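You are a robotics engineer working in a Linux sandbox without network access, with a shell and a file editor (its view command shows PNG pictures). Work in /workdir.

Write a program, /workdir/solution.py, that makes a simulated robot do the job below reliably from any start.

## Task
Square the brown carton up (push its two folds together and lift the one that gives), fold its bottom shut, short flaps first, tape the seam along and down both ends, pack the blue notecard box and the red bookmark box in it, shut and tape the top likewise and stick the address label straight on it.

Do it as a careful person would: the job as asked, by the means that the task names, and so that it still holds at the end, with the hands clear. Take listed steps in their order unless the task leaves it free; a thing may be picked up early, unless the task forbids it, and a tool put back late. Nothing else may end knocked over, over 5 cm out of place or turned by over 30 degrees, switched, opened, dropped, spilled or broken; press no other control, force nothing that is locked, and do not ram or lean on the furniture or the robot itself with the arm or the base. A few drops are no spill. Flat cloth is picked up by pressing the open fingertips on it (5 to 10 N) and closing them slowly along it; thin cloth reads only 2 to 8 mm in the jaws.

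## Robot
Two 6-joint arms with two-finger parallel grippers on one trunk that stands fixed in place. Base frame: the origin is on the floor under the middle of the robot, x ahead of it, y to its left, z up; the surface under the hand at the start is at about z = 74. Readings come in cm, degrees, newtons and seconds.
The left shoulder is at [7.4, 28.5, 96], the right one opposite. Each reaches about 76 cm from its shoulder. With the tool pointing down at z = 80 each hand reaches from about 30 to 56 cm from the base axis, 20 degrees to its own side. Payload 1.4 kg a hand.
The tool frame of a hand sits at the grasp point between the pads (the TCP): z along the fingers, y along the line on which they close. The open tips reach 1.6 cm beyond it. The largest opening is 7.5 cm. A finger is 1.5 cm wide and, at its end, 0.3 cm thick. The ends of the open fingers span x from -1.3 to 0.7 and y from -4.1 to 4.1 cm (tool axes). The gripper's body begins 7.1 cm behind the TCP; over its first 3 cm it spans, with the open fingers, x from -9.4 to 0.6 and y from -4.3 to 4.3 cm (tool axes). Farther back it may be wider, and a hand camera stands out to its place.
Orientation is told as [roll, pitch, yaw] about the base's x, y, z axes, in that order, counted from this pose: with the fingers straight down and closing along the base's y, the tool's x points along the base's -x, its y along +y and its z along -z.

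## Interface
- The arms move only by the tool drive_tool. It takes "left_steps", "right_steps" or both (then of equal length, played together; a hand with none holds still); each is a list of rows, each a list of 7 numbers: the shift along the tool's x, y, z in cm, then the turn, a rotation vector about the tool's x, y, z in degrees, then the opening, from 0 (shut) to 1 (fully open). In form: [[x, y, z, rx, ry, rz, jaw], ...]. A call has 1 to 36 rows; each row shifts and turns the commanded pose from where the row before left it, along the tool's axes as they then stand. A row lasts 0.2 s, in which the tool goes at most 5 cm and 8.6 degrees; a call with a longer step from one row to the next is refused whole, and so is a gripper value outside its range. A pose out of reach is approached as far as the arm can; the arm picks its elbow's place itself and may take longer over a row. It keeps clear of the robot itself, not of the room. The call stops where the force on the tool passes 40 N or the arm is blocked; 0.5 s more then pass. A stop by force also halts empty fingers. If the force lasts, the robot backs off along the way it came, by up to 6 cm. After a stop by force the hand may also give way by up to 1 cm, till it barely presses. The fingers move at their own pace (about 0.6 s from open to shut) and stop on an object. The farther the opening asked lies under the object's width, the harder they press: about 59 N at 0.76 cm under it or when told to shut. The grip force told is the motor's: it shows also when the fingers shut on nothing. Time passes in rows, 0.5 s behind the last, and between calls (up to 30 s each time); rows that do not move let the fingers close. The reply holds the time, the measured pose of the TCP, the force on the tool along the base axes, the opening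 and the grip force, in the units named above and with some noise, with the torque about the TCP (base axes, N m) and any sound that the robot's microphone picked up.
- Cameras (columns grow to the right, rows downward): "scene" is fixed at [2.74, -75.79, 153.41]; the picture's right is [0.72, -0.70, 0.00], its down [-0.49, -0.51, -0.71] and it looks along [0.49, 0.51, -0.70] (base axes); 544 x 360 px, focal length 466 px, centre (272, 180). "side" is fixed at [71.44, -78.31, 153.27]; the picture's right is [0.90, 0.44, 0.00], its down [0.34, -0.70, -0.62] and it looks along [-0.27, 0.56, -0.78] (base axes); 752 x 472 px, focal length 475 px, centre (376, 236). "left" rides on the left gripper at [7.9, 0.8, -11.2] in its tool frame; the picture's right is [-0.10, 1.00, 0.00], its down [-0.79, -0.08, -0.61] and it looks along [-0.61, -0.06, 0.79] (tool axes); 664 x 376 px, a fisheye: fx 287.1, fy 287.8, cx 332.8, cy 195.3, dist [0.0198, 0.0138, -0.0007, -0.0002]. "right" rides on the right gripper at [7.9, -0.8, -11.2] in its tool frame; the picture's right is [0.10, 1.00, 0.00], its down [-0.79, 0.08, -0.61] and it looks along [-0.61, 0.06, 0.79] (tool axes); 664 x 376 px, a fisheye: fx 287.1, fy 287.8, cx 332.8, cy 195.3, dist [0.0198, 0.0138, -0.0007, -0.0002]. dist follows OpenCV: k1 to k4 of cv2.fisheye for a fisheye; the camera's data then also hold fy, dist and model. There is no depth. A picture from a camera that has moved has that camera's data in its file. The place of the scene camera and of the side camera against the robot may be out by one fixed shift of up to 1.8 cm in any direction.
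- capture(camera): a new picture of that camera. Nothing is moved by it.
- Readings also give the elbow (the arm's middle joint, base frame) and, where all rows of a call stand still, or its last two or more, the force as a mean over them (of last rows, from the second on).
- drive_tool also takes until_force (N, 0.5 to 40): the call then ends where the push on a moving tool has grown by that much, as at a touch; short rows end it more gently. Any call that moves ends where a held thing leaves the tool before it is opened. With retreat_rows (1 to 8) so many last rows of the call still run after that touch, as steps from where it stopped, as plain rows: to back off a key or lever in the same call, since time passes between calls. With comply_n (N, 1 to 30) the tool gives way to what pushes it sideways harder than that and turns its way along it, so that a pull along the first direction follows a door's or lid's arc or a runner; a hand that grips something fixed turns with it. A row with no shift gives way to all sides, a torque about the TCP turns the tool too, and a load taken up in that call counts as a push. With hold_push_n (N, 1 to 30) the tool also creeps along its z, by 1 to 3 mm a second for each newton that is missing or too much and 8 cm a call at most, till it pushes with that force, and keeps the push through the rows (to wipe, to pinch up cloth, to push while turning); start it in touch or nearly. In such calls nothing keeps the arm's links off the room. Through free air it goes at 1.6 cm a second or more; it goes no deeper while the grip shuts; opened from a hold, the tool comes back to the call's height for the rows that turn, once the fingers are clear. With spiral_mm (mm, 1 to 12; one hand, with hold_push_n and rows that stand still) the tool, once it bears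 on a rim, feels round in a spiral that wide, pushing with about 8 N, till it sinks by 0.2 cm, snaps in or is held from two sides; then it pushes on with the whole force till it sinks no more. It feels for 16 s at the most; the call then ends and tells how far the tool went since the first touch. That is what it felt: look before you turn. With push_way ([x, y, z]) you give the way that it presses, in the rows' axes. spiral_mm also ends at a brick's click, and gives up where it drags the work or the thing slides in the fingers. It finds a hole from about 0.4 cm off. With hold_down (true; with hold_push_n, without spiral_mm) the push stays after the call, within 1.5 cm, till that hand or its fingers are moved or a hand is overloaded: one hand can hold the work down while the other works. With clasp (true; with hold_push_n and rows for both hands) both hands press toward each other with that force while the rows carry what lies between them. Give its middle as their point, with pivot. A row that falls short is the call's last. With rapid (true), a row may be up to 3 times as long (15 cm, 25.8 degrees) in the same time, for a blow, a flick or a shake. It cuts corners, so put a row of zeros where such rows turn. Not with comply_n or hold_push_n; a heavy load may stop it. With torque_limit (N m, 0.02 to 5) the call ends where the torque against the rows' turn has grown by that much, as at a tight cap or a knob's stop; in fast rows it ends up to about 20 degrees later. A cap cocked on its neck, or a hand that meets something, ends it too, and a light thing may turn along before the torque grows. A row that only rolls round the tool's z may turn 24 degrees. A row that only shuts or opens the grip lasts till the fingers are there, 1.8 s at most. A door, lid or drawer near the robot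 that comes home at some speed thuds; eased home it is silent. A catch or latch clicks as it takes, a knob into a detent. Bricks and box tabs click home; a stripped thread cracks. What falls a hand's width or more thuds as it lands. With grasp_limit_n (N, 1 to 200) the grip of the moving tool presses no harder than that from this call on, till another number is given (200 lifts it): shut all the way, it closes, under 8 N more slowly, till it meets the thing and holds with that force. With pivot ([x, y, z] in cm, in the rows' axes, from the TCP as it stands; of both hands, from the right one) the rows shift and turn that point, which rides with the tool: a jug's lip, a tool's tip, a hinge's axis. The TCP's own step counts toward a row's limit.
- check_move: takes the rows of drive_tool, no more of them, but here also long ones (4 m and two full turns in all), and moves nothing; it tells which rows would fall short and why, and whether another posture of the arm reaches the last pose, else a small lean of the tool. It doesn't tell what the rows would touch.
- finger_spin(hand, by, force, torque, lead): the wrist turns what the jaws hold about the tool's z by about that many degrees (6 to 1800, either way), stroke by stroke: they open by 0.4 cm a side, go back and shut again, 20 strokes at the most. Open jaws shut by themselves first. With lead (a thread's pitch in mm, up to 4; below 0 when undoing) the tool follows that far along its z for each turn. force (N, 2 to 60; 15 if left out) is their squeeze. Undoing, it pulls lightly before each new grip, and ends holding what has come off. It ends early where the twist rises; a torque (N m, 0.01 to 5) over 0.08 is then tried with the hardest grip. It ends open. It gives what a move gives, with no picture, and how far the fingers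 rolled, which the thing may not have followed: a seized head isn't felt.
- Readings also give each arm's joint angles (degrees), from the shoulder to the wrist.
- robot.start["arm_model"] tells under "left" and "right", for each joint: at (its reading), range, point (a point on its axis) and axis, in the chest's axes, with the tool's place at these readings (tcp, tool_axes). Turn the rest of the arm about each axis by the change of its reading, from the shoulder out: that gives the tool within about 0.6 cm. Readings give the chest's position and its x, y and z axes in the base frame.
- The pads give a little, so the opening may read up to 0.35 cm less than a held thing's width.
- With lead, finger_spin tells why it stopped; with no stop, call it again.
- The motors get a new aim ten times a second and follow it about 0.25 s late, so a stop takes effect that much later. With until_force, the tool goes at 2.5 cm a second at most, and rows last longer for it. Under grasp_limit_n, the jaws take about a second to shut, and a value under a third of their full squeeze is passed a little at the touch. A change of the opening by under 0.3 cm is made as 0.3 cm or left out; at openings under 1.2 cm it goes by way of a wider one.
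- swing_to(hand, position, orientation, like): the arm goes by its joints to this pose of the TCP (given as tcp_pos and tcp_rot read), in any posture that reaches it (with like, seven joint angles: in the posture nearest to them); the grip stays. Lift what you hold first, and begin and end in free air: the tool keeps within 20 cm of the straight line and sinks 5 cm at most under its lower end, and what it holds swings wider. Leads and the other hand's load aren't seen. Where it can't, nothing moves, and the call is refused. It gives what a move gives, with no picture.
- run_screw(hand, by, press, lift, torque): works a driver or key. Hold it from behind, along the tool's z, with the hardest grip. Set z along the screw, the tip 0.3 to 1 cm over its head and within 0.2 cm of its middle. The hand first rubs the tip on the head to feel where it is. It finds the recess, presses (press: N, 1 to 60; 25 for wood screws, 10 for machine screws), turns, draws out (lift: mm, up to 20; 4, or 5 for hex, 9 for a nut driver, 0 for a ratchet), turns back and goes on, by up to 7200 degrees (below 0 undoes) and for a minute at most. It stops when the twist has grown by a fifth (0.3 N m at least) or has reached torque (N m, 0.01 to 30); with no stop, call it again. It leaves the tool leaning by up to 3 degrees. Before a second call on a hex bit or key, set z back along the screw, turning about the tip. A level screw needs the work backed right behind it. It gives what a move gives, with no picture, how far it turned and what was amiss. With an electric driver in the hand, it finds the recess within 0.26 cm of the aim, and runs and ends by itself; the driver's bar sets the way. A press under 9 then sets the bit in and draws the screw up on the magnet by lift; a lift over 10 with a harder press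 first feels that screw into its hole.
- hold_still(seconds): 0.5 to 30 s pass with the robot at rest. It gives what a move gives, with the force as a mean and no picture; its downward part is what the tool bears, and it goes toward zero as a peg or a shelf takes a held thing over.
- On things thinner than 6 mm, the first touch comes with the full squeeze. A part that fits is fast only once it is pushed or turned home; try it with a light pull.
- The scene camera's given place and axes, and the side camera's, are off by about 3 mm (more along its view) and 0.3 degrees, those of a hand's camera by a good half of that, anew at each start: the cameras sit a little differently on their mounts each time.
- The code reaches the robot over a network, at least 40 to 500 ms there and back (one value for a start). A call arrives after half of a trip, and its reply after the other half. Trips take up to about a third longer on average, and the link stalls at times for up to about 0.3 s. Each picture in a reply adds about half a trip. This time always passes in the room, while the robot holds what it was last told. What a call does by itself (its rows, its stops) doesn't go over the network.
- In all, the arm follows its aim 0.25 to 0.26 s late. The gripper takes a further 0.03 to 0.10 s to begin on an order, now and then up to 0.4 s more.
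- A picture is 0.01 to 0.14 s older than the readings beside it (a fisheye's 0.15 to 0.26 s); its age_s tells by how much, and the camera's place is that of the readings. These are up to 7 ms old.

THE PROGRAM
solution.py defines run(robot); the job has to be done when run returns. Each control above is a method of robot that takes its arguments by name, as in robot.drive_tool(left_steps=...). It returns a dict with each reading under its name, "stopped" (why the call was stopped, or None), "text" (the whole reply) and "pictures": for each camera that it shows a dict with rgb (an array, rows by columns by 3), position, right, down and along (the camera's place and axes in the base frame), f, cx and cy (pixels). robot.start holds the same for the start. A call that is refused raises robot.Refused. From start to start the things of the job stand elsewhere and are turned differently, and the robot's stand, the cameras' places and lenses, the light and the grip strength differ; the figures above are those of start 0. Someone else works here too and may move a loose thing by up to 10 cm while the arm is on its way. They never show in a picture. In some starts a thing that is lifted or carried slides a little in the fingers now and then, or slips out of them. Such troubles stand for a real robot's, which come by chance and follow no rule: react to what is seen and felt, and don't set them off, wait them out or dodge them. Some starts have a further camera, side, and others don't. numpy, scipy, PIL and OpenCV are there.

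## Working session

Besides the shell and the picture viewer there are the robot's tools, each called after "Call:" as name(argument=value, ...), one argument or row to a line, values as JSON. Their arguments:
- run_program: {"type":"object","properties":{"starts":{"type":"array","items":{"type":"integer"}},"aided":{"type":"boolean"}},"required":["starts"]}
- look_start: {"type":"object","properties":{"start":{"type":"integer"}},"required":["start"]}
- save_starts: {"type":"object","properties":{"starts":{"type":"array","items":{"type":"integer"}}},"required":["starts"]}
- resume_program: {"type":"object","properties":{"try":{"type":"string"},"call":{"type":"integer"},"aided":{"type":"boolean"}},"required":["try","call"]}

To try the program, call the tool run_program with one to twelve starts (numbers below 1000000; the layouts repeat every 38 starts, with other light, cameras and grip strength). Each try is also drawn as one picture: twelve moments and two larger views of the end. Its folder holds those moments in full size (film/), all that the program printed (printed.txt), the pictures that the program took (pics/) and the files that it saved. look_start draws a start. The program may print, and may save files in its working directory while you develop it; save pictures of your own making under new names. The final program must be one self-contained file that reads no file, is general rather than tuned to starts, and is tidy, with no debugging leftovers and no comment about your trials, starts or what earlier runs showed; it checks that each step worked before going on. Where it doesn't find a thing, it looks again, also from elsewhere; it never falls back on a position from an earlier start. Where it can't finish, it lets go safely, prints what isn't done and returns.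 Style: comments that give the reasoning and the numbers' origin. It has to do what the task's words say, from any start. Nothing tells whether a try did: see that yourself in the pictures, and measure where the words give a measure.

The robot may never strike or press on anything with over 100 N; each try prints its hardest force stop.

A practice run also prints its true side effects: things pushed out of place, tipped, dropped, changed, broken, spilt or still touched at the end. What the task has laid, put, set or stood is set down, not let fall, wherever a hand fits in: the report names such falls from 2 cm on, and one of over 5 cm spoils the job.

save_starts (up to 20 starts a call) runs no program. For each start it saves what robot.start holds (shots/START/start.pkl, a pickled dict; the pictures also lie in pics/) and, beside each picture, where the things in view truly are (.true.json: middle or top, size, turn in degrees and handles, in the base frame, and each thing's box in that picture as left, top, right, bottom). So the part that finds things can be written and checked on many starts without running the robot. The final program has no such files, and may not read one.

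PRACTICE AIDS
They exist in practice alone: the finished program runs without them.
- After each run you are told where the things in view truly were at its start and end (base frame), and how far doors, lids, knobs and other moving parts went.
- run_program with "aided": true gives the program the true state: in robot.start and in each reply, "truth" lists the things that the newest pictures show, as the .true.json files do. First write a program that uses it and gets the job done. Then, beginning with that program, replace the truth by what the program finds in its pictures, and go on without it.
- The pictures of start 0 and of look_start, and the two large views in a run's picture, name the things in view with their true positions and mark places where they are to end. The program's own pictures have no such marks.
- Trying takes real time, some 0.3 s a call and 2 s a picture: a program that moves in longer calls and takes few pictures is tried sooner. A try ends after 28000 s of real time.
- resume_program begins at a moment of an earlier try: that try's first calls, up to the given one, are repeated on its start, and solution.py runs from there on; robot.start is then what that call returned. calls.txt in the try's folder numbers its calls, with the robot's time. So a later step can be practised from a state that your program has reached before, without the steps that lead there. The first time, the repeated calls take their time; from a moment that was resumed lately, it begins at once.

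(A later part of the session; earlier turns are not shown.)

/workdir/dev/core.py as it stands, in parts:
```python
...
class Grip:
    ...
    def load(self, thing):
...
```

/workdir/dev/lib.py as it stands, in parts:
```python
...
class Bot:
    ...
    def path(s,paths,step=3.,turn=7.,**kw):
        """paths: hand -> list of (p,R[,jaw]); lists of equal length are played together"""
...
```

Call:
run_program(
  starts=[166,167,168,169,170,171,172,173,174,175],
)

```text
start 166: the program ran to its end; ended at 1407 s after 669 calls; force stops 0; side effects: none; picture: runs/123_start166/film.png
truly, at the start (base frame, cm): brown carton middle [44.2, -19.2, 74.2], turned -86.0 degrees; blue notecard box middle [48.5, 23.1, 75.6], turned -79.0 degrees; brown carton inside top [40.0, -19.4, 81.6], turned -86.0 degrees; red bookmark box middle [44.9, 4.0, 75.3], turned -4.0 degrees; address label middle [64.1, 6.6, 81.5], turned -102.0 degrees; brown carton left bottom flap middle [35.9, -16.4, 74.8], turned to 0.0 degrees (shut 90.0, open 0.0); brown carton front bottom flap middle [35.7, -19.7, 74.2], turned to 0.0 degrees (shut 90.0, open 0.0); brown carton left wall middle [44.0, -15.9, 74.8], turned to 2.0 degrees (shut 90.0, open 0.0); brown carton back bottom flap middle [36.6, -34.2, 75.1], turned to 0.0 degrees (shut 90.0, open 0.0); brown carton back wall middle [45.1, -33.6, 75.1], turned to 178.0 degrees (shut 90.0, open 0.0); brown carton left top flap middle [52.1, -15.4, 74.8], turned to 0.0 degrees (shut 90.0, open 0.0); brown carton front top flap middle [52.7, -18.6, 74.2], turned to 0.0 degrees (shut 90.0, open 0.0); brown carton back top flap middle [53.6, -33.1, 75.1], turned to 0.0 degrees (shut 90.0, open 0.0); red tape gun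 middle [49.5, -52.6, 76.9], turned 10.0 degrees; teal stream sample card middle [50.1, 68.2, 75.7], turned -89.0 degrees
truly, at the end (base frame, cm): brown carton middle [49.6, -12.5, 79.0], turned -50.0 degrees; address label middle [41.0, -19.4, 84.0], turned -140.0 degrees; brown carton back wall middle [38.5, -22.4, 79.0], turned to 91.5 degrees (shut 90.0, open 0.0); brown carton back top flap middle [41.3, -20.0, 83.8], turned to 90.3 degrees (shut 90.0, open 0.0); brown carton left top flap middle [39.6, -12.0, 83.4], turned to 90.0 degrees (shut 90.0, open 0.0); brown carton right top flap middle [48.5, -22.8, 83.4], turned to 90.0 degrees (shut 90.0, open 0.0); brown carton left wall middle [37.1, -9.3, 79.0], turned to 88.5 degrees (shut 90.0, open 0.0); brown carton front top flap middle [46.8, -14.9, 83.8], turned to 90.2 degrees (shut 90.0, open 0.0); brown carton right wall middle [50.9, -25.6, 79.0], turned to 88.5 degrees (shut 90.0, open 0.0); red tape gun middle [49.6, -52.7, 76.9], turned 9.0 degrees
truly, parts that move: brown carton left bottom flap turns from 90 (shut) to 0 (open) degrees: 0 at the start, -18.4 to 143.4 on the way, 89.7 at the end; brown carton front bottom flap turns from 90 (shut) to 0 (open) degrees: 0 at the start, -1.1 to 90.3 on the way, 90 at the end; brown carton left wall turns from 90 (shut) to 0 (open) degrees: 2 at the start, 2 to 101.9 on the way, 88.5 at the end; brown carton back bottom flap turns from 90 (shut) to 0 (open) degrees: 0 at the start, -13.5 to 90.3 on the way, 90 at the end; brown carton back wall turns from 90 (shut) to 0 (open) degrees: 178 at the start, 78.1 to 178 on the way, 91.5 at the end; brown carton left top flap turns from 90 (shut) to 0 (open) degrees: 0 at the start, -18.1 to 139.5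 on the way, 90 at the end; brown carton front top flap turns from 90 (shut) to 0 (open) degrees: 0 at the start, -14.2 to 90.3 on the way, 90.2 at the end; brown carton back top flap turns from 90 (shut) to 0 (open) degrees: 0 at the start, -0.2 to 90.3 on the way, 90.3 at the end
Trying again: stopped in row 6 (left hand): the held thing left the tool; the commanded pose is now the measured one

start 167: the program ran to its end; ended at 1254 s after 663 calls; force stops 0; side effects: none; picture: runs/123_start167/film.png
truly, at the start (base frame, cm): brown carton middle [46.9, -9.4, 74.2], turned -108.0 degrees; blue notecard box middle [39.8, 10.3, 75.6], turned 64.0 degrees; brown carton inside top [42.9, -8.1, 81.6], turned -108.0 degrees; red bookmark box middle [42.5, 29.8, 75.3], turned -73.0 degrees; address label middle [58.2, 17.7, 81.5], turned -97.0 degrees; brown carton front bottom flap middle [38.8, -6.8, 74.2], turned to 0.0 degrees (shut 90.0, open 0.0); brown carton back bottom flap middle [34.3, -20.6, 75.1], turned to 0.0 degrees (shut 90.0, open 0.0); brown carton left bottom flap middle [40.2, -3.8, 74.8], turned to 0.0 degrees (shut 90.0, open 0.0); brown carton right bottom flap middle [33.7, -23.8, 74.4], turned to -0.0 degrees (shut 90.0, open 0.0); brown carton back wall middle [42.4, -23.2, 75.1], turned to 178.0 degrees (shut 90.0, open 0.0); brown carton left wall middle [47.9, -6.3, 74.8], turned to 2.0 degrees (shut 90.0, open 0.0); brown carton right wall middle [41.4, -26.3, 74.4], turned to 2.0 degrees (shut 90.0, open 0.0); brown carton front top flap middle [55.0, -12.0, 74.2], turned to 0.0 degrees (shut 90.0, open 0.0); brown carton left top flap middle [55.6, -8.8, 74.8], turned to 0.0 degrees (shut 90.0, open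 0.0); brown carton back top flap middle [50.5, -25.8, 75.1], turned to 0.0 degrees (shut 90.0, open 0.0); brown carton right top flap middle [49.2, -28.8, 74.4], turned to -0.0 degrees (shut 90.0, open 0.0)
truly, at the end (base frame, cm): brown carton middle [49.3, -12.5, 79.0], turned -49.0 degrees; address label middle [40.9, -19.4, 84.0], turned -140.0 degrees; brown carton back wall middle [38.3, -22.5, 79.0], turned to 91.7 degrees (shut 90.0, open 0.0); brown carton back top flap middle [41.1, -20.1, 83.8], turned to 90.2 degrees (shut 90.0, open 0.0); brown carton left top flap middle [39.3, -12.2, 83.4], turned to 89.9 degrees (shut 90.0, open 0.0); brown carton back bottom flap middle [41.1, -20.1, 74.2], turned to 90.0 degrees (shut 90.0, open 0.0); brown carton right top flap middle [48.3, -22.9, 83.4], turned to 89.9 degrees (shut 90.0, open 0.0); brown carton left wall middle [36.8, -9.4, 79.0], turned to 88.3 degrees (shut 90.0, open 0.0); brown carton front top flap middle [46.5, -14.9, 83.8], turned to 90.3 degrees (shut 90.0, open 0.0); red tape gun middle [49.4, -47.6, 76.9], turned 10.0 degrees; brown carton right wall middle [50.8, -25.6, 79.0], turned to 88.3 degrees (shut 90.0, open 0.0)
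truly, parts that move: brown carton front bottom flap turns from 90 (shut) to 0 (open) degrees: 0 at the start, -0.9 to 90.3 on the way, 90 at the end; brown carton back bottom flap turns from 90 (shut) to 0 (open) degrees: 0 at the start, -10.8 to 90.3 on the way, 90 at the end; brown carton left bottom flap turns from 90 (shut) to 0 (open) degrees: 0 at the start, -18.2 to 143.2 on the way, 89.7 at the end; brown carton right bottom flap turns from 90 (shut) to 0 (open) degrees: -0 at the start, -0.8 to 144.7 on the way, 89.7 at the end; brown carton back wall turns from 90 (shut) to 0 (open) degrees: 178 at the start, 78.3 to 178 on the way, 91.7 at the end; brown carton left wall turns from 90 (shut) to 0 (open) degrees: 2 at the start, 2 to 101.7 on the way, 88.3 at the end; brown carton right wall turns from 90 (shut) to 0 (open) degrees: 2 at the start, 2 to 101.7 on the way, 88.3 at the end; brown carton front top flap turns from 90 (shut) to 0 (open) degrees: 0 at the start, -15.1 to 90.3 on the way, 90.3 at the end
Trying again: stopped in row 6 (right hand): the held thing left the tool; the commanded pose is now the measured one

start 168: the program ran to its end; ended at 1645 s after 715 calls; force stops 2, the hardest at 49 N; side effects: none; picture: runs/123_start168/film.png
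truly, at the start (base frame, cm): brown carton middle [28.7, -18.6, 74.2], turned -80.0 degrees; blue notecard box middle [42.6, -0.3, 75.6], turned -18.0 degrees; brown carton inside top [24.6, -19.3, 81.6], turned -80.0 degrees; red bookmark box middle [27.4, 4.7, 75.3], turned -14.0 degrees; address label middle [53.8, 1.4, 81.5], turned -86.0 degrees; brown carton back wall middle [31.2, -32.9, 75.1], turned to 178.0 degrees (shut 90.0, open 0.0); brown carton back bottom flap middle [22.9, -34.4, 75.1], turned to 0.0 degrees (shut 90.0, open 0.0); brown carton back top flap middle [39.6, -31.4, 75.1], turned to 0.0 degrees (shut 90.0, open 0.0); brown carton left wall middle [28.2, -15.4, 74.8], turned to 2.0 degrees (shut 90.0, open 0.0); brown carton right wall middle [31.8, -36.1, 74.4], turned to 2.0 degrees (shut 90.0, open 0.0); brown carton front bottom flap middle [20.4, -20.1, 74.2], turned to 0.0 degrees (shut 90.0, open 0.0); brown carton front top flap middle [37.1, -17.2, 74.2], turned to 0.0 degrees (shut 90.0, open 0.0); brown carton left bottom flap middle [20.2, -16.8, 74.8], turned to 0.0 degrees (shut 90.0, open 0.0); brown carton right bottom flap middle [23.8, -37.5, 74.4], turned to -0.0 degrees (shut 90.0, open 0.0); brown carton left top flap middle [36.2, -14.0, 74.8], turned to 0.0 degrees (shut 90.0, open 0.0); brown carton right top flap middle [39.8, -34.7, 74.4], turned to -0.0 degrees (shut 90.0, open 0.0)
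truly, at the end (base frame, cm): brown carton middle [48.7, -16.9, 79.0], turned -57.0 degrees; address label middle [39.6, -22.4, 84.0], turned -147.0 degrees; brown carton back wall middle [36.5, -25.4, 79.0], turned to 91.4 degrees (shut 90.0, open 0.0); brown carton back top flap middle [39.6, -23.4, 83.8], turned to 90.2 degrees (shut 90.0, open 0.0); brown carton right top flap middle [46.4, -27.1, 83.4], turned to 89.9 degrees (shut 90.0, open 0.0); brown carton left top flap middle [38.8, -15.3, 83.4], turned to 89.9 degrees (shut 90.0, open 0.0); red tape gun middle [39.6, -57.7, 76.9], turned 10.0 degrees; brown carton right wall middle [48.5, -30.1, 79.0], turned to 88.6 degrees (shut 90.0, open 0.0); brown carton front top flap middle [45.6, -19.0, 83.8], turned to 90.2 degrees (shut 90.0, open 0.0); brown carton left wall middle [36.7, -12.3, 79.0], turned to 88.6 degrees (shut 90.0, open 0.0); teal stream sample card middle [40.1, 63.2, 75.7], turned -89.0 degrees; pink blossom sample card middle [40.1, 71.0, 75.7], turned -90.0 degrees
truly, parts that move: brown carton back wall turns from 90 (shut) to 0 (open) degrees: 178 at the start, 79.5 to 178 on the way, 91.4 at the end; brown carton back bottom flap turns from 90 (shut) to 0 (open) degrees: 0 at the start, -28.2 to 90.3 on the way, 90 at the end; brown carton back top flap turns from 90 (shut) to 0 (open) degrees: 0 at the start, -0.7 to 90.3 on the way, 90.2 at the end; brown carton left wall turns from 90 (shut) to 0 (open) degrees: 2 at the start, 2 to 100.5 on the way, 88.6 at the end; brown carton right wall turns from 90 (shut) to 0 (open) degrees: 2 at the start, 2 to 100.5 on the way, 88.6 at the end; brown carton front bottom flap turns from 90 (shut) to 0 (open) degrees: 0 at the start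, -0.5 to 90.3 on the way, 90 at the end; brown carton front top flap turns from 90 (shut) to 0 (open) degrees: 0 at the start, -15.4 to 90.4 on the way, 90.2 at the end; brown carton left bottom flap turns from 90 (shut) to 0 (open) degrees: 0 at the start, -18 to 142.3 on the way, 89.7 at the end
Looking again: the folds do not give
Trying again: the carton does not stay open

start 169: the program ran to its end; ended at 1535 s after 659 calls; force stops 0; side effects: none; picture: runs/123_start169/film.png
truly, at the start (base frame, cm): brown carton middle [38.0, -10.3, 74.2], turned -67.0 degrees; blue notecard box middle [39.5, 10.7, 75.6], turned 97.0 degrees; brown carton inside top [34.1, -11.9, 81.6], turned -67.0 degrees; red bookmark box middle [45.7, 23.7, 75.3], turned -98.0 degrees; address label middle [54.7, 11.3, 81.5], turned -117.0 degrees; brown carton back bottom flap middle [35.8, -26.9, 75.1], turned to 0.0 degrees (shut 90.0, open 0.0); brown carton front bottom flap middle [30.1, -13.6, 74.2], turned to 0.0 degrees (shut 90.0, open 0.0); brown carton left bottom flap middle [29.2, -10.5, 74.8], turned to 0.0 degrees (shut 90.0, open 0.0); brown carton back wall middle [43.6, -23.6, 75.1], turned to 178.0 degrees (shut 90.0, open 0.0); brown carton left wall middle [36.7, -7.3, 74.8], turned to 2.0 degrees (shut 90.0, open 0.0); brown carton right wall middle [44.9, -26.6, 74.4], turned to 2.0 degrees (shut 90.0, open 0.0); brown carton back top flap middle [51.5, -20.2, 75.1], turned to 0.0 degrees (shut 90.0, open 0.0); brown carton front top flap middle [45.8, -6.9, 74.2], turned to 0.0 degrees (shut 90.0, open 0.0); brown carton left top flap middle [44.1, -4.1, 74.8], turned to 0.0 degrees (shut 90.0, open 0.0); brown carton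 right top flap middle [52.4, -23.4, 74.4], turned to -0.0 degrees (shut 90.0, open 0.0); label feeder middle [57.8, 9.7, 77.7], turned -117.0 degrees
truly, at the end (base frame, cm): brown carton middle [48.5, -12.4, 79.0], turned -51.0 degrees; address label middle [39.4, -19.2, 84.0], turned -143.0 degrees; brown carton back wall middle [37.1, -22.0, 79.0], turned to 91.0 degrees (shut 90.0, open 0.0); brown carton back top flap middle [40.0, -19.7, 83.8], turned to 90.2 degrees (shut 90.0, open 0.0); red tape gun middle [44.7, -47.7, 76.9], turned 10.0 degrees; brown carton right top flap middle [47.2, -22.7, 83.4], turned to 89.9 degrees (shut 90.0, open 0.0); brown carton back bottom flap middle [40.0, -19.7, 74.2], turned to 90.0 degrees (shut 90.0, open 0.0); brown carton left top flap middle [38.4, -11.8, 83.4], turned to 89.9 degrees (shut 90.0, open 0.0); brown carton right wall middle [49.6, -25.5, 79.0], turned to 89.0 degrees (shut 90.0, open 0.0); brown carton left wall middle [36.0, -8.9, 79.0], turned to 89.0 degrees (shut 90.0, open 0.0); brown carton front top flap middle [45.6, -14.8, 83.8], turned to 90.2 degrees (shut 90.0, open 0.0)
truly, parts that move: brown carton back bottom flap turns from 90 (shut) to 0 (open) degrees: 0 at the start, -12.5 to 90.3 on the way, 90 at the end; brown carton front bottom flap turns from 90 (shut) to 0 (open) degrees: 0 at the start, -2.4 to 90.3 on the way, 90 at the end; brown carton left bottom flap turns from 90 (shut) to 0 (open) degrees: 0 at the start, -28.5 to 132.4 on the way, 89.7 at the end; brown carton back wall turns from 90 (shut) to 0 (open) degrees: 178 at the start, 78.6 to 178 on the way, 91 at the end; brown carton left wall turns from 90 (shut) to 0 (open) degrees: 2 at the start, 2 to 101.4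 on the way, 89 at the end; brown carton right wall turns from 90 (shut) to 0 (open) degrees: 2 at the start, 2 to 101.4 on the way, 89 at the end; brown carton back top flap turns from 90 (shut) to 0 (open) degrees: 0 at the start, -1.1 to 90.3 on the way, 90.2 at the end; brown carton front top flap turns from 90 (shut) to 0 (open) degrees: 0 at the start, -14.5 to 90.3 on the way, 90.2 at the end
Trying again: stopped in row 27 (right hand): the held thing left the tool; the commanded pose is now the measured one

start 170: the program ran to its end; ended at 1249 s after 650 calls; force stops 0; side effects: none; picture: runs/123_start170/film.png
truly, at the start (base frame, cm): brown carton middle [45.7, -18.2, 74.2], turned 1.0 degrees; blue notecard box middle [44.0, 5.3, 75.6], turned -154.0 degrees; brown carton inside top [45.8, -22.4, 81.6], turned 1.0 degrees; red bookmark box middle [40.8, 21.0, 75.3], turned 110.0 degrees; address label middle [59.3, 10.5, 81.5], turned -69.0 degrees; brown carton left bottom flap middle [42.6, -26.4, 74.8], turned to 0.0 degrees (shut 90.0, open 0.0); brown carton left wall middle [42.4, -18.3, 74.8], turned to 2.0 degrees (shut 90.0, open 0.0); brown carton front bottom flap middle [45.9, -26.7, 74.2], turned to 0.0 degrees (shut 90.0, open 0.0); brown carton left top flap middle [42.3, -10.1, 74.8], turned to 0.0 degrees (shut 90.0, open 0.0); brown carton front top flap middle [45.5, -9.7, 74.2], turned to 0.0 degrees (shut 90.0, open 0.0); brown carton back bottom flap middle [60.4, -26.4, 75.1], turned to 0.0 degrees (shut 90.0, open 0.0); brown carton back wall middle [60.2, -17.9, 75.1], turned to 178.0 degrees (shut 90.0, open 0.0); red tape gun middle [49.5, -47.6, 76.9], turned 10.0 degrees; brown carton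 back top flap middle [60.0, -9.4, 75.1], turned to 0.0 degrees (shut 90.0, open 0.0); brown carton right top flap middle [63.3, -9.7, 74.4], turned to -0.0 degrees (shut 90.0, open 0.0); teal stream sample card middle [50.1, 73.2, 75.7], turned -89.0 degrees
truly, at the end (base frame, cm): brown carton middle [49.8, -12.9, 79.0], turned -49.0 degrees; address label middle [42.0, -20.6, 84.0], turned -140.0 degrees; brown carton back wall middle [38.7, -22.8, 79.0], turned to 91.2 degrees (shut 90.0, open 0.0); brown carton back top flap middle [41.5, -20.4, 83.8], turned to 90.2 degrees (shut 90.0, open 0.0); brown carton left top flap middle [39.7, -12.5, 83.4], turned to 89.9 degrees (shut 90.0, open 0.0); brown carton back bottom flap middle [41.5, -20.4, 74.2], turned to 90.0 degrees (shut 90.0, open 0.0); brown carton right top flap middle [48.8, -23.2, 83.4], turned to 89.9 degrees (shut 90.0, open 0.0); brown carton left wall middle [37.2, -9.7, 79.0], turned to 88.8 degrees (shut 90.0, open 0.0); red tape gun middle [49.6, -47.8, 76.9], turned 10.0 degrees; brown carton front top flap middle [47.0, -15.3, 83.8], turned to 90.2 degrees (shut 90.0, open 0.0); brown carton right wall middle [51.2, -25.9, 79.0], turned to 88.8 degrees (shut 90.0, open 0.0)
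truly, parts that move: brown carton left bottom flap turns from 90 (shut) to 0 (open) degrees: 0 at the start, -27.9 to 136.5 on the way, 89.7 at the end; brown carton left wall turns from 90 (shut) to 0 (open) degrees: 2 at the start, 2 to 102.3 on the way, 88.8 at the end; brown carton front bottom flap turns from 90 (shut) to 0 (open) degrees: 0 at the start, -1.1 to 90.3 on the way, 90 at the end; brown carton left top flap turns from 90 (shut) to 0 (open) degrees: 0 at the start, -18.1 to 135.6 on the way, 89.9 at the end; brown carton front top flap turns from 90 (shut) to 0 (open) degrees: 0 at the start, -15.2 to 90.3 on the way, 90.2 at the end; brown carton back bottom flap turns from 90 (shut) to 0 (open) degrees: 0 at the start, -27.9 to 90.3 on the way, 90 at the end; brown carton back wall turns from 90 (shut) to 0 (open) degrees: 178 at the start, 77.7 to 178 on the way, 91.2 at the end; brown carton back top flap turns from 90 (shut) to 0 (open) degrees: 0 at the start, -0.5 to 90.3 on the way, 90.2 at the end
Trying again: the blue notecard box has been moved

start 171: the program ran to its end; ended at 1254 s after 627 calls; force stops 0; side effects: none; picture: runs/123_start171/film.png
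truly, at the start (base frame, cm): brown carton middle [50.1, -7.5, 74.2], turned -79.0 degrees; blue notecard box middle [50.1, 12.4, 75.6], turned -12.0 degrees; brown carton inside top [46.0, -8.3, 81.6], turned -79.0 degrees; red bookmark box middle [45.5, 32.6, 75.3], turned -91.0 degrees; address label middle [64.3, 8.4, 81.5], turned -95.0 degrees; brown carton front bottom flap middle [41.8, -9.1, 74.2], turned to 0.0 degrees (shut 90.0, open 0.0); brown carton left bottom flap middle [41.5, -5.8, 74.8], turned to 0.0 degrees (shut 90.0, open 0.0); brown carton back bottom flap middle [44.4, -23.3, 75.1], turned to 0.0 degrees (shut 90.0, open 0.0); brown carton right bottom flap middle [45.4, -26.5, 74.4], turned to -0.0 degrees (shut 90.0, open 0.0); brown carton left wall middle [49.5, -4.3, 74.8], turned to 2.0 degrees (shut 90.0, open 0.0); brown carton back wall middle [52.8, -21.8, 75.1], turned to 178.0 degrees (shut 90.0, open 0.0); brown carton right wall middle [53.4, -25.0, 74.4], turned to 2.0 degrees (shut 90.0, open 0.0); brown carton left top flap middle [57.5, -2.8, 74.8], turned to 0.0 degrees (shut 90.0, open 0.0); brown carton front top flap middle [58.5, -6.0, 74.2], turned to 0.0 degrees (shut 90.0, open 0.0); brown carton back top flap middle [61.2, -20.2, 75.1], turned to 0.0 degrees (shut 90.0, open 0.0); brown carton right top flap middle [61.4, -23.5, 74.4], turned to -0.0 degrees (shut 90.0, open 0.0)
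truly, at the end (base frame, cm): brown carton middle [50.7, -12.4, 79.0], turned -51.0 degrees; address label middle [42.1, -19.2, 84.0], turned -141.0 degrees; brown carton back wall middle [39.4, -22.1, 79.0], turned to 91.6 degrees (shut 90.0, open 0.0); brown carton back top flap middle [42.3, -19.7, 83.8], turned to 90.2 degrees (shut 90.0, open 0.0); brown carton left top flap middle [40.7, -11.8, 83.4], turned to 89.9 degrees (shut 90.0, open 0.0); brown carton right top flap middle [49.4, -22.7, 83.4], turned to 89.9 degrees (shut 90.0, open 0.0); brown carton left wall middle [38.3, -9.0, 79.0], turned to 88.4 degrees (shut 90.0, open 0.0); red tape gun middle [49.6, -47.7, 76.9], turned 10.0 degrees; brown carton front top flap middle [47.8, -14.7, 83.8], turned to 90.3 degrees (shut 90.0, open 0.0); brown carton right wall middle [51.8, -25.5, 79.0], turned to 88.4 degrees (shut 90.0, open 0.0)
truly, parts that move: brown carton front bottom flap turns from 90 (shut) to 0 (open) degrees: 0 at the start, -0.7 to 90.3 on the way, 90 at the end; brown carton left bottom flap turns from 90 (shut) to 0 (open) degrees: 0 at the start, -18.8 to 143.2 on the way, 89.7 at the end; brown carton back bottom flap turns from 90 (shut) to 0 (open) degrees: 0 at the start, -13 to 90.3 on the way, 90 at the end; brown carton right bottom flap turns from 90 (shut) to 0 (open) degrees: -0 at the start, -0.7 to 149.5 on the way, 89.7 at the end; brown carton left wall turns from 90 (shut) to 0 (open) degrees: 2 at the start, 2 to 102.6 on the way, 88.4 at the end; brown carton back wall turns from 90 (shut) to 0 (open) degrees: 178 at the start, 77.4 to 178 on the way, 91.6 at the end; brown carton right wall turns from 90 (shut) to 0 (open) degrees: 2 at the start, 2 to 102.6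 on the way, 88.4 at the end; brown carton left top flap turns from 90 (shut) to 0 (open) degrees: 0 at the start, -19.1 to 142.3 on the way, 89.9 at the end

start 172: the program ran to its end; ended at 1552 s after 774 calls; force stops 0; side effects: none; picture: runs/123_start172/film.png
truly, at the start (base frame, cm): blue notecard box middle [44.4, 0.8, 75.6], turned -13.0 degrees; brown carton inside top [51.6, -25.8, 81.6], turned -158.0 degrees; red bookmark box middle [56.6, 19.6, 75.3], turned -91.0 degrees; address label middle [60.2, 3.7, 81.5], turned -67.0 degrees; brown carton back bottom flap middle [36.5, -27.3, 75.1], turned to 0.0 degrees (shut 90.0, open 0.0); brown carton right bottom flap middle [33.6, -28.9, 74.4], turned to -0.0 degrees (shut 90.0, open 0.0); brown carton back wall middle [39.7, -35.2, 75.1], turned to 178.0 degrees (shut 90.0, open 0.0); brown carton right wall middle [36.7, -36.4, 74.4], turned to 2.0 degrees (shut 90.0, open 0.0); brown carton back top flap middle [42.9, -43.1, 75.1], turned to 0.0 degrees (shut 90.0, open 0.0); brown carton right top flap middle [39.7, -43.9, 74.4], turned to -0.0 degrees (shut 90.0, open 0.0); brown carton front bottom flap middle [49.9, -21.8, 74.2], turned to 0.0 degrees (shut 90.0, open 0.0); brown carton left bottom flap middle [53.1, -21.0, 74.8], turned to 0.0 degrees (shut 90.0, open 0.0); brown carton left wall middle [56.2, -28.5, 74.8], turned to 2.0 degrees (shut 90.0, open 0.0); brown carton front top flap middle [56.3, -37.6, 74.2], turned to 0.0 degrees (shut 90.0, open 0.0); teal stream sample card middle [50.1, 63.2, 75.7], turned -89.0 degrees; brown carton left top flap middle [59.2, -36.0, 74.8], turned to 0.0 degrees (shut 90.0, open 0.0)
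truly, at the end (base frame, cm): brown carton middle [49.8, -13.1, 79.0], turned -50.0 degrees; address label middle [41.1, -20.2, 84.0], turned -141.0 degrees; brown carton back wall middle [38.6, -22.9, 79.0], turned to 91.5 degrees (shut 90.0, open 0.0); brown carton back top flap middle [41.4, -20.5, 83.8], turned to 90.2 degrees (shut 90.0, open 0.0); brown carton left top flap middle [39.7, -12.5, 83.4], turned to 89.9 degrees (shut 90.0, open 0.0); brown carton right top flap middle [48.6, -23.4, 83.4], turned to 89.9 degrees (shut 90.0, open 0.0); brown carton left wall middle [37.3, -9.8, 79.0], turned to 88.5 degrees (shut 90.0, open 0.0); brown carton front top flap middle [46.9, -15.4, 83.8], turned to 90.2 degrees (shut 90.0, open 0.0); brown carton right wall middle [51.0, -26.2, 79.0], turned to 88.5 degrees (shut 90.0, open 0.0); red tape gun middle [49.5, -57.6, 76.9], turned 10.0 degrees
truly, parts that move: brown carton back bottom flap turns from 90 (shut) to 0 (open) degrees: 0 at the start, -25.6 to 90.3 on the way, 90 at the end; brown carton right bottom flap turns from 90 (shut) to 0 (open) degrees: -0 at the start, -0.4 to 146 on the way, 89.7 at the end; brown carton back wall turns from 90 (shut) to 0 (open) degrees: 178 at the start, 80 to 178 on the way, 91.5 at the end; brown carton right wall turns from 90 (shut) to 0 (open) degrees: 2 at the start, 2 to 100 on the way, 88.5 at the end; brown carton back top flap turns from 90 (shut) to 0 (open) degrees: 0 at the start, -0.2 to 90.3 on the way, 90.2 at the end; brown carton right top flap turns from 90 (shut) to 0 (open) degrees: -0 at the start, -0.5 to 143 on the way, 89.9 at the end; brown carton front bottom flap turns from 90 (shut) to 0 (open) degrees: 0 at the start, -0.3 to 90.3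 on the way, 90 at the end; brown carton left bottom flap turns from 90 (shut) to 0 (open) degrees: 0 at the start, -29.3 to 143.1 on the way, 89.7 at the end
Trying again: stopped in row 6 (left hand): the held thing left the tool; the commanded pose is now the measured one
Trying again: stopped in row 14 (right hand): the held thing left the tool; the commanded pose is now the measured one

start 173: the program ran to its end; ended at 1491 s after 750 calls; force stops 0; side effects: none; picture: runs/123_start173/film.png
truly, at the start (base frame, cm): brown carton middle [46.4, -8.5, 74.2], turned -83.0 degrees; blue notecard box middle [51.0, 19.8, 75.6], turned 103.0 degrees; brown carton inside top [42.2, -9.0, 81.6], turned -83.0 degrees; red bookmark box middle [39.7, 17.4, 75.3], turned -173.0 degrees; address label middle [67.8, 4.6, 81.5], turned -98.0 degrees; brown carton left bottom flap middle [37.9, -6.3, 74.8], turned to 0.0 degrees (shut 90.0, open 0.0); brown carton front bottom flap middle [38.0, -9.6, 74.2], turned to 0.0 degrees (shut 90.0, open 0.0); brown carton left wall middle [46.0, -5.3, 74.8], turned to 2.0 degrees (shut 90.0, open 0.0); brown carton back bottom flap middle [39.8, -23.9, 75.1], turned to 0.0 degrees (shut 90.0, open 0.0); brown carton right bottom flap middle [40.6, -27.1, 74.4], turned to -0.0 degrees (shut 90.0, open 0.0); brown carton back wall middle [48.3, -22.9, 75.1], turned to 178.0 degrees (shut 90.0, open 0.0); brown carton left top flap middle [54.1, -4.2, 74.8], turned to 0.0 degrees (shut 90.0, open 0.0); brown carton right wall middle [48.7, -26.1, 74.4], turned to 2.0 degrees (shut 90.0, open 0.0); brown carton front top flap middle [54.9, -7.4, 74.2], turned to 0.0 degrees (shut 90.0, open 0.0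); brown carton back top flap middle [56.7, -21.8, 75.1], turned to 0.0 degrees (shut 90.0, open 0.0); brown carton right top flap middle [56.7, -25.1, 74.4], turned to -0.0 degrees (shut 90.0, open 0.0)
truly, at the end (base frame, cm): brown carton middle [53.7, -10.1, 79.0], turned -48.0 degrees; address label middle [45.7, -17.5, 84.0], turned -138.0 degrees; brown carton back wall middle [43.0, -20.4, 79.0], turned to 91.5 degrees (shut 90.0, open 0.0); brown carton back top flap middle [45.7, -17.9, 83.8], turned to 90.3 degrees (shut 90.0, open 0.0); brown carton left top flap middle [43.7, -10.1, 83.4], turned to 89.9 degrees (shut 90.0, open 0.0); brown carton back bottom flap middle [45.7, -17.9, 74.2], turned to 90.0 degrees (shut 90.0, open 0.0); brown carton right top flap middle [53.0, -20.5, 83.4], turned to 89.9 degrees (shut 90.0, open 0.0); brown carton left wall middle [41.1, -7.4, 79.0], turned to 88.5 degrees (shut 90.0, open 0.0)
truly, parts that move: brown carton left bottom flap turns from 90 (shut) to 0 (open) degrees: 0 at the start, -28.3 to 134.3 on the way, 89.7 at the end; brown carton front bottom flap turns from 90 (shut) to 0 (open) degrees: 0 at the start, -3 to 90.3 on the way, 90 at the end; brown carton left wall turns from 90 (shut) to 0 (open) degrees: 2 at the start, 2 to 102.1 on the way, 88.5 at the end; brown carton back bottom flap turns from 90 (shut) to 0 (open) degrees: 0 at the start, -11.7 to 90.3 on the way, 90 at the end; brown carton right bottom flap turns from 90 (shut) to 0 (open) degrees: -0 at the start, -0.5 to 135.5 on the way, 89.7 at the end; brown carton back wall turns from 90 (shut) to 0 (open) degrees: 178 at the start, 77.9 to 178 on the way, 91.5 at the end; brown carton left top flap turns from 90 (shut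) to 0 (open) degrees: 0 at the start, -17.9 to 139.6 on the way, 89.9 at the end; brown carton right wall turns from 90 (shut) to 0 (open) degrees: 2 at the start, 2 to 102.1 on the way, 88.5 at the end
Looking again: a short flap does not go in
Trying again: the short flaps have not gone in
Trying again: the blue notecard box has been moved
Trying again: the left hand cannot reach [56. 16. 86.]
Trying again: the short flaps have not gone in

start 174: the program ran to its end; ended at 1280 s after 644 calls; force stops 0; side effects: none; picture: runs/123_start174/film.png
truly, at the start (base frame, cm): brown carton middle [39.7, -7.2, 74.2], turned -75.0 degrees; blue notecard box middle [46.4, 12.1, 75.6], turned 58.0 degrees; brown carton inside top [35.7, -8.3, 81.6], turned -75.0 degrees; red bookmark box middle [34.3, 17.3, 75.3], turned 170.0 degrees; address label middle [50.0, 25.5, 81.5], turned -58.0 degrees; brown carton left bottom flap middle [31.0, -6.2, 74.8], turned to 0.0 degrees (shut 90.0, open 0.0); brown carton front bottom flap middle [31.5, -9.4, 74.2], turned to 0.0 degrees (shut 90.0, open 0.0); brown carton left wall middle [38.9, -4.1, 74.8], turned to 2.0 degrees (shut 90.0, open 0.0); brown carton back bottom flap middle [35.2, -23.4, 75.1], turned to 0.0 degrees (shut 90.0, open 0.0); brown carton back wall middle [43.5, -21.2, 75.1], turned to 178.0 degrees (shut 90.0, open 0.0); brown carton left top flap middle [46.7, -2.0, 74.8], turned to 0.0 degrees (shut 90.0, open 0.0); brown carton front top flap middle [47.9, -5.0, 74.2], turned to 0.0 degrees (shut 90.0, open 0.0); label feeder middle [52.9, 27.4, 77.7], turned -58.0 degrees; brown carton back top flap middle [51.7, -19.0, 75.1], turned to 0.0 degrees (shut 90.0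, open 0.0); red tape gun middle [44.5, -42.6, 76.9], turned 10.0 degrees
truly, at the end (base frame, cm): brown carton middle [50.3, -12.8, 79.0], turned -49.0 degrees; address label middle [41.8, -20.0, 84.0], turned -140.0 degrees; brown carton back wall middle [39.2, -22.8, 79.0], turned to 91.5 degrees (shut 90.0, open 0.0); brown carton back top flap middle [42.0, -20.4, 83.8], turned to 90.2 degrees (shut 90.0, open 0.0); red tape gun middle [44.4, -42.5, 76.9], turned 9.0 degrees; brown carton left top flap middle [40.2, -12.4, 83.4], turned to 89.9 degrees (shut 90.0, open 0.0); brown carton right top flap middle [49.2, -23.1, 83.4], turned to 89.9 degrees (shut 90.0, open 0.0); brown carton left wall middle [37.8, -9.7, 79.0], turned to 88.5 degrees (shut 90.0, open 0.0); brown carton front top flap middle [47.5, -15.2, 83.8], turned to 90.2 degrees (shut 90.0, open 0.0); brown carton right wall middle [51.7, -25.9, 79.0], turned to 88.5 degrees (shut 90.0, open 0.0); label feeder middle [53.0, 27.3, 77.7], turned -58.0 degrees
truly, parts that move: brown carton left bottom flap turns from 90 (shut) to 0 (open) degrees: 0 at the start, -29 to 143.5 on the way, 89.7 at the end; brown carton front bottom flap turns from 90 (shut) to 0 (open) degrees: 0 at the start, -0.7 to 90.3 on the way, 90 at the end; brown carton left wall turns from 90 (shut) to 0 (open) degrees: 2 at the start, 2 to 100.5 on the way, 88.5 at the end; brown carton back bottom flap turns from 90 (shut) to 0 (open) degrees: 0 at the start, -11.2 to 90.3 on the way, 90 at the end; brown carton back wall turns from 90 (shut) to 0 (open) degrees: 178 at the start, 79.5 to 178 on the way, 91.5 at the end; brown carton left top flap turns from 90 (shut) to 0 (open) degrees: 0 at the start, -18.5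 to 142.8 on the way, 89.9 at the end; brown carton front top flap turns from 90 (shut) to 0 (open) degrees: 0 at the start, -15.3 to 90.3 on the way, 90.2 at the end; brown carton back top flap turns from 90 (shut) to 0 (open) degrees: 0 at the start, -0.3 to 90.3 on the way, 90.2 at the end

start 175: the program ran to its end; ended at 1276 s after 627 calls; force stops 0; side effects: none; picture: runs/123_start175/film.png
truly, at the start (base frame, cm): brown carton middle [47.5, -18.6, 74.2], turned -57.0 degrees; blue notecard box middle [46.9, 20.9, 75.6], turned 62.0 degrees; brown carton inside top [44.0, -20.9, 81.6], turned -57.0 degrees; red bookmark box middle [35.7, 16.0, 75.3], turned -8.0 degrees; address label middle [58.8, 11.6, 81.5], turned -108.0 degrees; brown carton left bottom flap middle [38.9, -20.3, 74.8], turned to 0.0 degrees (shut 90.0, open 0.0); brown carton front bottom flap middle [40.4, -23.2, 74.2], turned to 0.0 degrees (shut 90.0, open 0.0); brown carton left wall middle [45.7, -15.9, 74.8], turned to 2.0 degrees (shut 90.0, open 0.0); brown carton back bottom flap middle [48.3, -35.4, 75.1], turned to 0.0 degrees (shut 90.0, open 0.0); brown carton left top flap middle [52.6, -11.4, 74.8], turned to 0.0 degrees (shut 90.0, open 0.0); brown carton front top flap middle [54.7, -13.9, 74.2], turned to 0.0 degrees (shut 90.0, open 0.0); brown carton back wall middle [55.4, -30.7, 75.1], turned to 178.0 degrees (shut 90.0, open 0.0); brown carton right bottom flap middle [50.4, -37.9, 74.4], turned to -0.0 degrees (shut 90.0, open 0.0); brown carton back top flap middle [62.6, -26.1, 75.1], turned to 0.0 degrees (shut 90.0, open 0.0); teal stream sample card middle [50.1, 68.2, 75.7], turned -89.0 degrees; red tape gun middle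 [49.5, -52.6, 76.9], turned 10.0 degrees
truly, at the end (base frame, cm): brown carton middle [50.0, -12.5, 79.0], turned -50.0 degrees; address label middle [41.7, -19.5, 84.0], turned -141.0 degrees; brown carton back wall middle [38.8, -22.3, 79.0], turned to 91.6 degrees (shut 90.0, open 0.0); brown carton back top flap middle [41.7, -19.9, 83.8], turned to 90.2 degrees (shut 90.0, open 0.0); brown carton left top flap middle [40.0, -12.0, 83.4], turned to 89.9 degrees (shut 90.0, open 0.0); brown carton back bottom flap middle [41.7, -19.9, 74.2], turned to 90.0 degrees (shut 90.0, open 0.0); brown carton right top flap middle [48.8, -22.8, 83.4], turned to 89.9 degrees (shut 90.0, open 0.0); brown carton left wall middle [37.6, -9.2, 79.0], turned to 88.4 degrees (shut 90.0, open 0.0); brown carton right wall middle [51.2, -25.6, 79.0], turned to 88.4 degrees (shut 90.0, open 0.0); red tape gun middle [49.3, -52.7, 76.9], turned 10.0 degrees; brown carton front top flap middle [47.2, -14.9, 83.8], turned to 90.2 degrees (shut 90.0, open 0.0)
truly, parts that move: brown carton left bottom flap turns from 90 (shut) to 0 (open) degrees: 0 at the start, -18.6 to 143.6 on the way, 89.7 at the end; brown carton front bottom flap turns from 90 (shut) to 0 (open) degrees: 0 at the start, -0.5 to 90.3 on the way, 90 at the end; brown carton left wall turns from 90 (shut) to 0 (open) degrees: 2 at the start, 2 to 101.1 on the way, 88.4 at the end; brown carton back bottom flap turns from 90 (shut) to 0 (open) degrees: 0 at the start, -28.4 to 90.3 on the way, 90 at the end; brown carton left top flap turns from 90 (shut) to 0 (open) degrees: 0 at the start, -18.8 to 142.6 on the way, 89.9 at the end; brown carton front top flap turns from 90 (shut) to 0 (open) degrees: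 0 at the start, -15.7 to 90.3 on the way, 90.2 at the end; brown carton back wall turns from 90 (shut) to 0 (open) degrees: 178 at the start, 78.9 to 178 on the way, 91.6 at the end; brown carton right bottom flap turns from 90 (shut) to 0 (open) degrees: -0 at the start, -1.6 to 145.2 on the way, 89.7 at the end
```

```bash
cd /workdir && cmp solution.py /tmp/solution_run123.py && cat dev/sheet.py && python3 dev/sheet.py 123 166 167 168 169 170 && cp v/a.png v/a1.png && python3 dev/sheet.py 123 171 172 173 174 175 && cp v/a.png v/a2.png; ls runs/123_start166 runs/123_start166/film; ls runs/123_start166/pics | tail -30 | tr '\n' ' '
```

```text
"""sheet RUN [starts]: the last hand pictures and scene crop of each clean try -> v/a.png"""
import sys,glob,os,json,cv2,numpy as np
run=int(sys.argv[1]); ds=sorted(glob.glob(f'/workdir/runs/{run:03d}_start*'))
if sys.argv[2:]: ds=[d for d in ds if d.split('start')[-1] in sys.argv[2:]]
tiles=[]
for d in ds:
    P=lambda c:sorted(glob.glob(d+f'/pics/*_{c}.png'),key=lambda f:int(os.path.basename(f).split('_')[0]))
    r=cv2.imread(P('right')[-2])[0:250,200:470]; l=cv2.imread(P('left')[-1])[0:250,200:470]
    t=np.hstack([r,l]); cv2.putText(t,d.split('start')[-1],(4,18),0,0.7,(0,255,255),2); tiles.append(t)
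while len(tiles)%3: tiles.append(tiles[0]*0)
cv2.imwrite('/workdir/v/a.png',np.vstack([np.hstack(tiles[i:i+3]) for i in range(0,len(tiles),3)]))
runs/123_start166:
calls.txt
film
film.png
pics
printed.txt
solution.py

runs/123_start166/film:
00_0s.png
01_123s.png
02_211s.png
03_449s.png
04_639s.png
05_782s.png
06_902s.png
07_1092s.png
08_1148s.png
09_1264s.png
10_1351s.png
11_1407s.png
643_side.json 643_side.png 652_right.json 652_right.png 678_right.json 678_right.png 679_scene.json 679_scene.png 680_side.json 680_side.png 684_right.json 684_right.png 685_scene.json 685_scene.png 686_side.json 686_side.png 696_left.json 696_left.png 699_right.json 699_right.png 701_scene.json 701_scene.png 702_side.json 702_side.png 705_right.json 705_right.png 707_scene.json 707_scene.png 708_side.json 708_side.png 
```

View /workdir/v/a1.png

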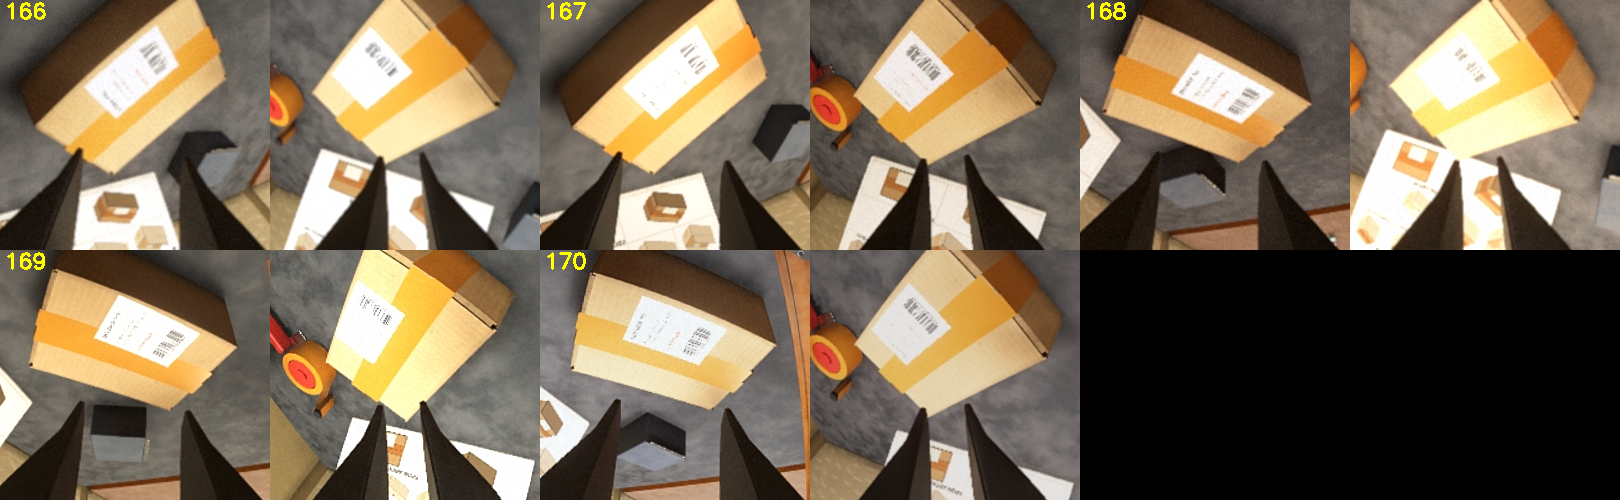

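View /workdir/v/a2.png

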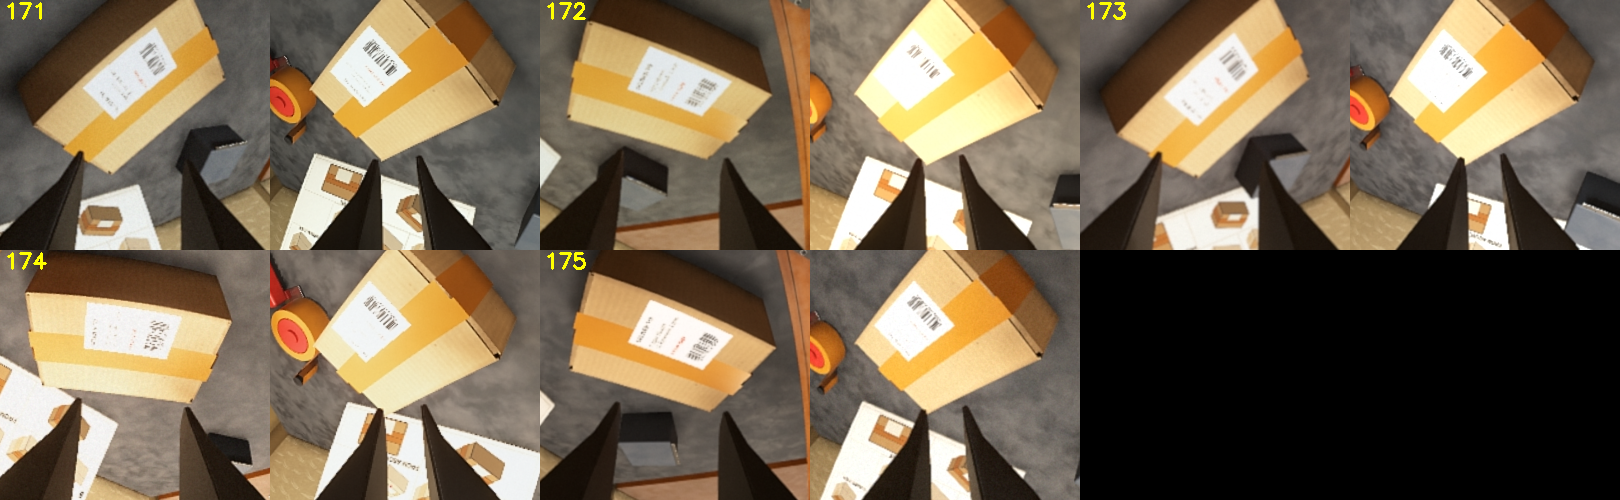

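```bash
cd /workdir && grep -n "def gaps_in_tape" -A28 src/70_tape.py; python3 - <<'E'
import glob,os,json
for s in (166,173):
    f=sorted(glob.glob(f'/workdir/runs/123_start{s}/pics/*.png'),key=lambda f:int(os.path.basename(f).split('_')[0]))
    print(s,' '.join(os.path.basename(x)[:-4].replace('_left','L').replace('_right','R').replace('_scene','c').replace('_side','s') for x in f))
print(open(f[-3][:-3]+'json').read()[:600])
E
```

```text
176:def gaps_in_tape(work):
177-    """The shares that lack tape: of the seam, and of the first 4 cm down each end wall."""
178-    carton, top, d = work.carton, top_of(work.carton), level(work.carton.yaw)
179-    ends = [(top + out * (LENGTH + CARD) / 2, out) for out in (d, -d)]
180-    views = [view for hand, (edge, out) in zip(HANDS, ends) for view in work.look_at(hand, edge, 20, (45, 60), out)]
181-    views += work.picture(*work.eyes.fixed)
182-    return [bare_share(views, top, (d, Z), np.arange(-10, 10, 0.25)),
183-            *(bare_share(views, edge, (-Z, out), np.arange(1.2, 4, 0.2)) for edge, out in ends)]
166 000c 000L 000R 000s 005L 009L 013L 017L 021L 026L 030L 034L 039R 043R 047R 051R 055R 060R 064R 067R 071c 072s 076R 077c 078s 082R 083c 084s 096L 097c 098s 102L 103c 104s 115R 118c 119s 130R 132c 133s 148L 151R 153c 154s 168L 171R 173c 174s 216L 219R 221c 222s 249L 252R 254c 255s 259R 260c 261s 265R 266c 267s 276L 277R 278c 279s 317L 318R 319c 320s 327L 330R 332c 333s 336L 339R 341c 342s 354R 356c 357s 368L 371R 373c 374s 386L 390R 392c 393s 396L 397c 398s 402L 403c 404s 418L 421R 423c 424s 427c 428s 431L 434L 435c 436s 440L 441c 442s 452L 457L 458c 459s 463L 464c 465s 475L 516L 519R 521c 522s 548L 551R 553c 554s 557R 558c 559s 563R 564c 565s 573L 574R 575c 576s 611L 612R 613c 614s 621L 624R 626c 627s 630L 634R 636c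 637s 640L 642c 643s 652R 678R 679c 680s 684R 685c 686s 696L 699R 701c 702s 705R 707c 708s
173 000c 000L 000R 000s 005L 009L 013L 017L 021L 026L 030L 033L 039R 043R 047R 051R 055R 060R 064R 067R 071c 072s 076R 077c 078s 082R 083c 084s 096L 097c 098s 102L 103c 104s 115R 117c 118s 129R 131c 132s 147L 150R 152c 153s 168L 171R 173c 174s 230L 233R 235c 236s 263L 266R 268c 269s 296L 299R 301c 302s 306R 307c 308s 312R 313c 314s 322L 323R 324c 325s 363L 364R 365c 366s 373L 376R 378c 379s 382L 385R 387c 388s 400R 402c 403s 415L 418R 420c 421s 433L 436R 438c 439s 442L 443c 444s 448L 449c 450s 460L 461c 462s 472L 473c 474s 478L 479c 480s 490L 491c 492s 496L 497c 498s 507L 511L 512c 513s 517L 518c 519s 529L 570L 573R 575c 576s 599L 602R 604c 605s 631L 634R 636c 637s 640R 641c 642s 646R 647c 648s 655L 656R 657c 658s 693L 694R 695c 696s 703L 706R 708c 709s 712L 715R 717c 718s 721L 723c 724s 733R 759R 760c 761s 765R 766c 767s 777L 780R 782c 783s 786R 788c 789s
{"position": [35.62, -27.61, 100.02], "right": [-0.2279, 0.8816, 0.4134], "down": [0.5891, -0.2132, 0.7795], "along": [0.7753, 0.4211, -0.4707], "f": 287.1, "cx": 332.8, "cy": 195.3, "fy": 287.8, "dist": [0.0198, 0.0138, -0.0007, -0.0002], "model": "fisheye", "age_s": 0.21}
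```

```bash
cd /workdir && cat > dev/proof.py <<'E'
"""proof RUN starts: per try, both ends of the bottom tape, the packed carton, both ends of the top tape -> v/a.png"""
import sys,glob,os,json,cv2,numpy as np
run=int(sys.argv[1]); rows=[]
for s in sys.argv[2:]:
    F=sorted(glob.glob(f'/workdir/runs/{run:03d}_start{s}/pics/*.png'),key=lambda f:int(os.path.basename(f).split('_')[0]))
    P=[(int(os.path.basename(f).split('_')[0]),os.path.basename(f)[:-4].split('_')[1],f) for f in F]
    H=[p for p in P if p[1] in('left','right')]; J=lambda p:json.load(open(p[2][:-3]+'json'))
    ends=[]
    for a,b in zip(H,H[1:]):
        if (a[1],b[1])==('left','right') and 2<=b[0]-a[0]<=5 and a[0]>150:
            d=[np.array(J(p)['position']) for p in(a,b)]
            ends.append((a,b,np.linalg.norm(d[0]-d[1]),max(d[0][2],d[1][2])))
    pairs=[ends[k] for k in range(1,len(ends)) if ends[k][0][0]-ends[k-1][1][0]<=8]
    pack=[a for a,b in zip(H,H[1:]) if a[1]=='left' and b[0]-a[0]>28 and a[0]>400 and H[H.index(a)-1][1]=='left']
    pk=pack[-1] if pack else None
    bot=[p for p in pairs if pk and p[0][0]<pk[0]][-1]; top=[p for p in pairs if p[0][0]>pk[0]][-1]
    T=[]
    for p in(bot[0],bot[1],pk,top[0],top[1]):
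        t=cv2.imread(p[2])[0:250,180:490].copy(); cv2.putText(t,f'{s}#{p[0]}{p[1][0]}',(4,16),0,0.55,(0,255,0),2); T.append(t)
    rows.append(np.hstack(T))
cv2.imwrite('/workdir/v/a.png',np.vstack(rows))
E
python3 dev/proof.py 123 166 167 168 169 170 && cp v/a.png v/a1.png; python3 dev/proof.py 123 171 172 173 174 175 && cp v/a.png v/a2.png
```

```text
(no output)
```

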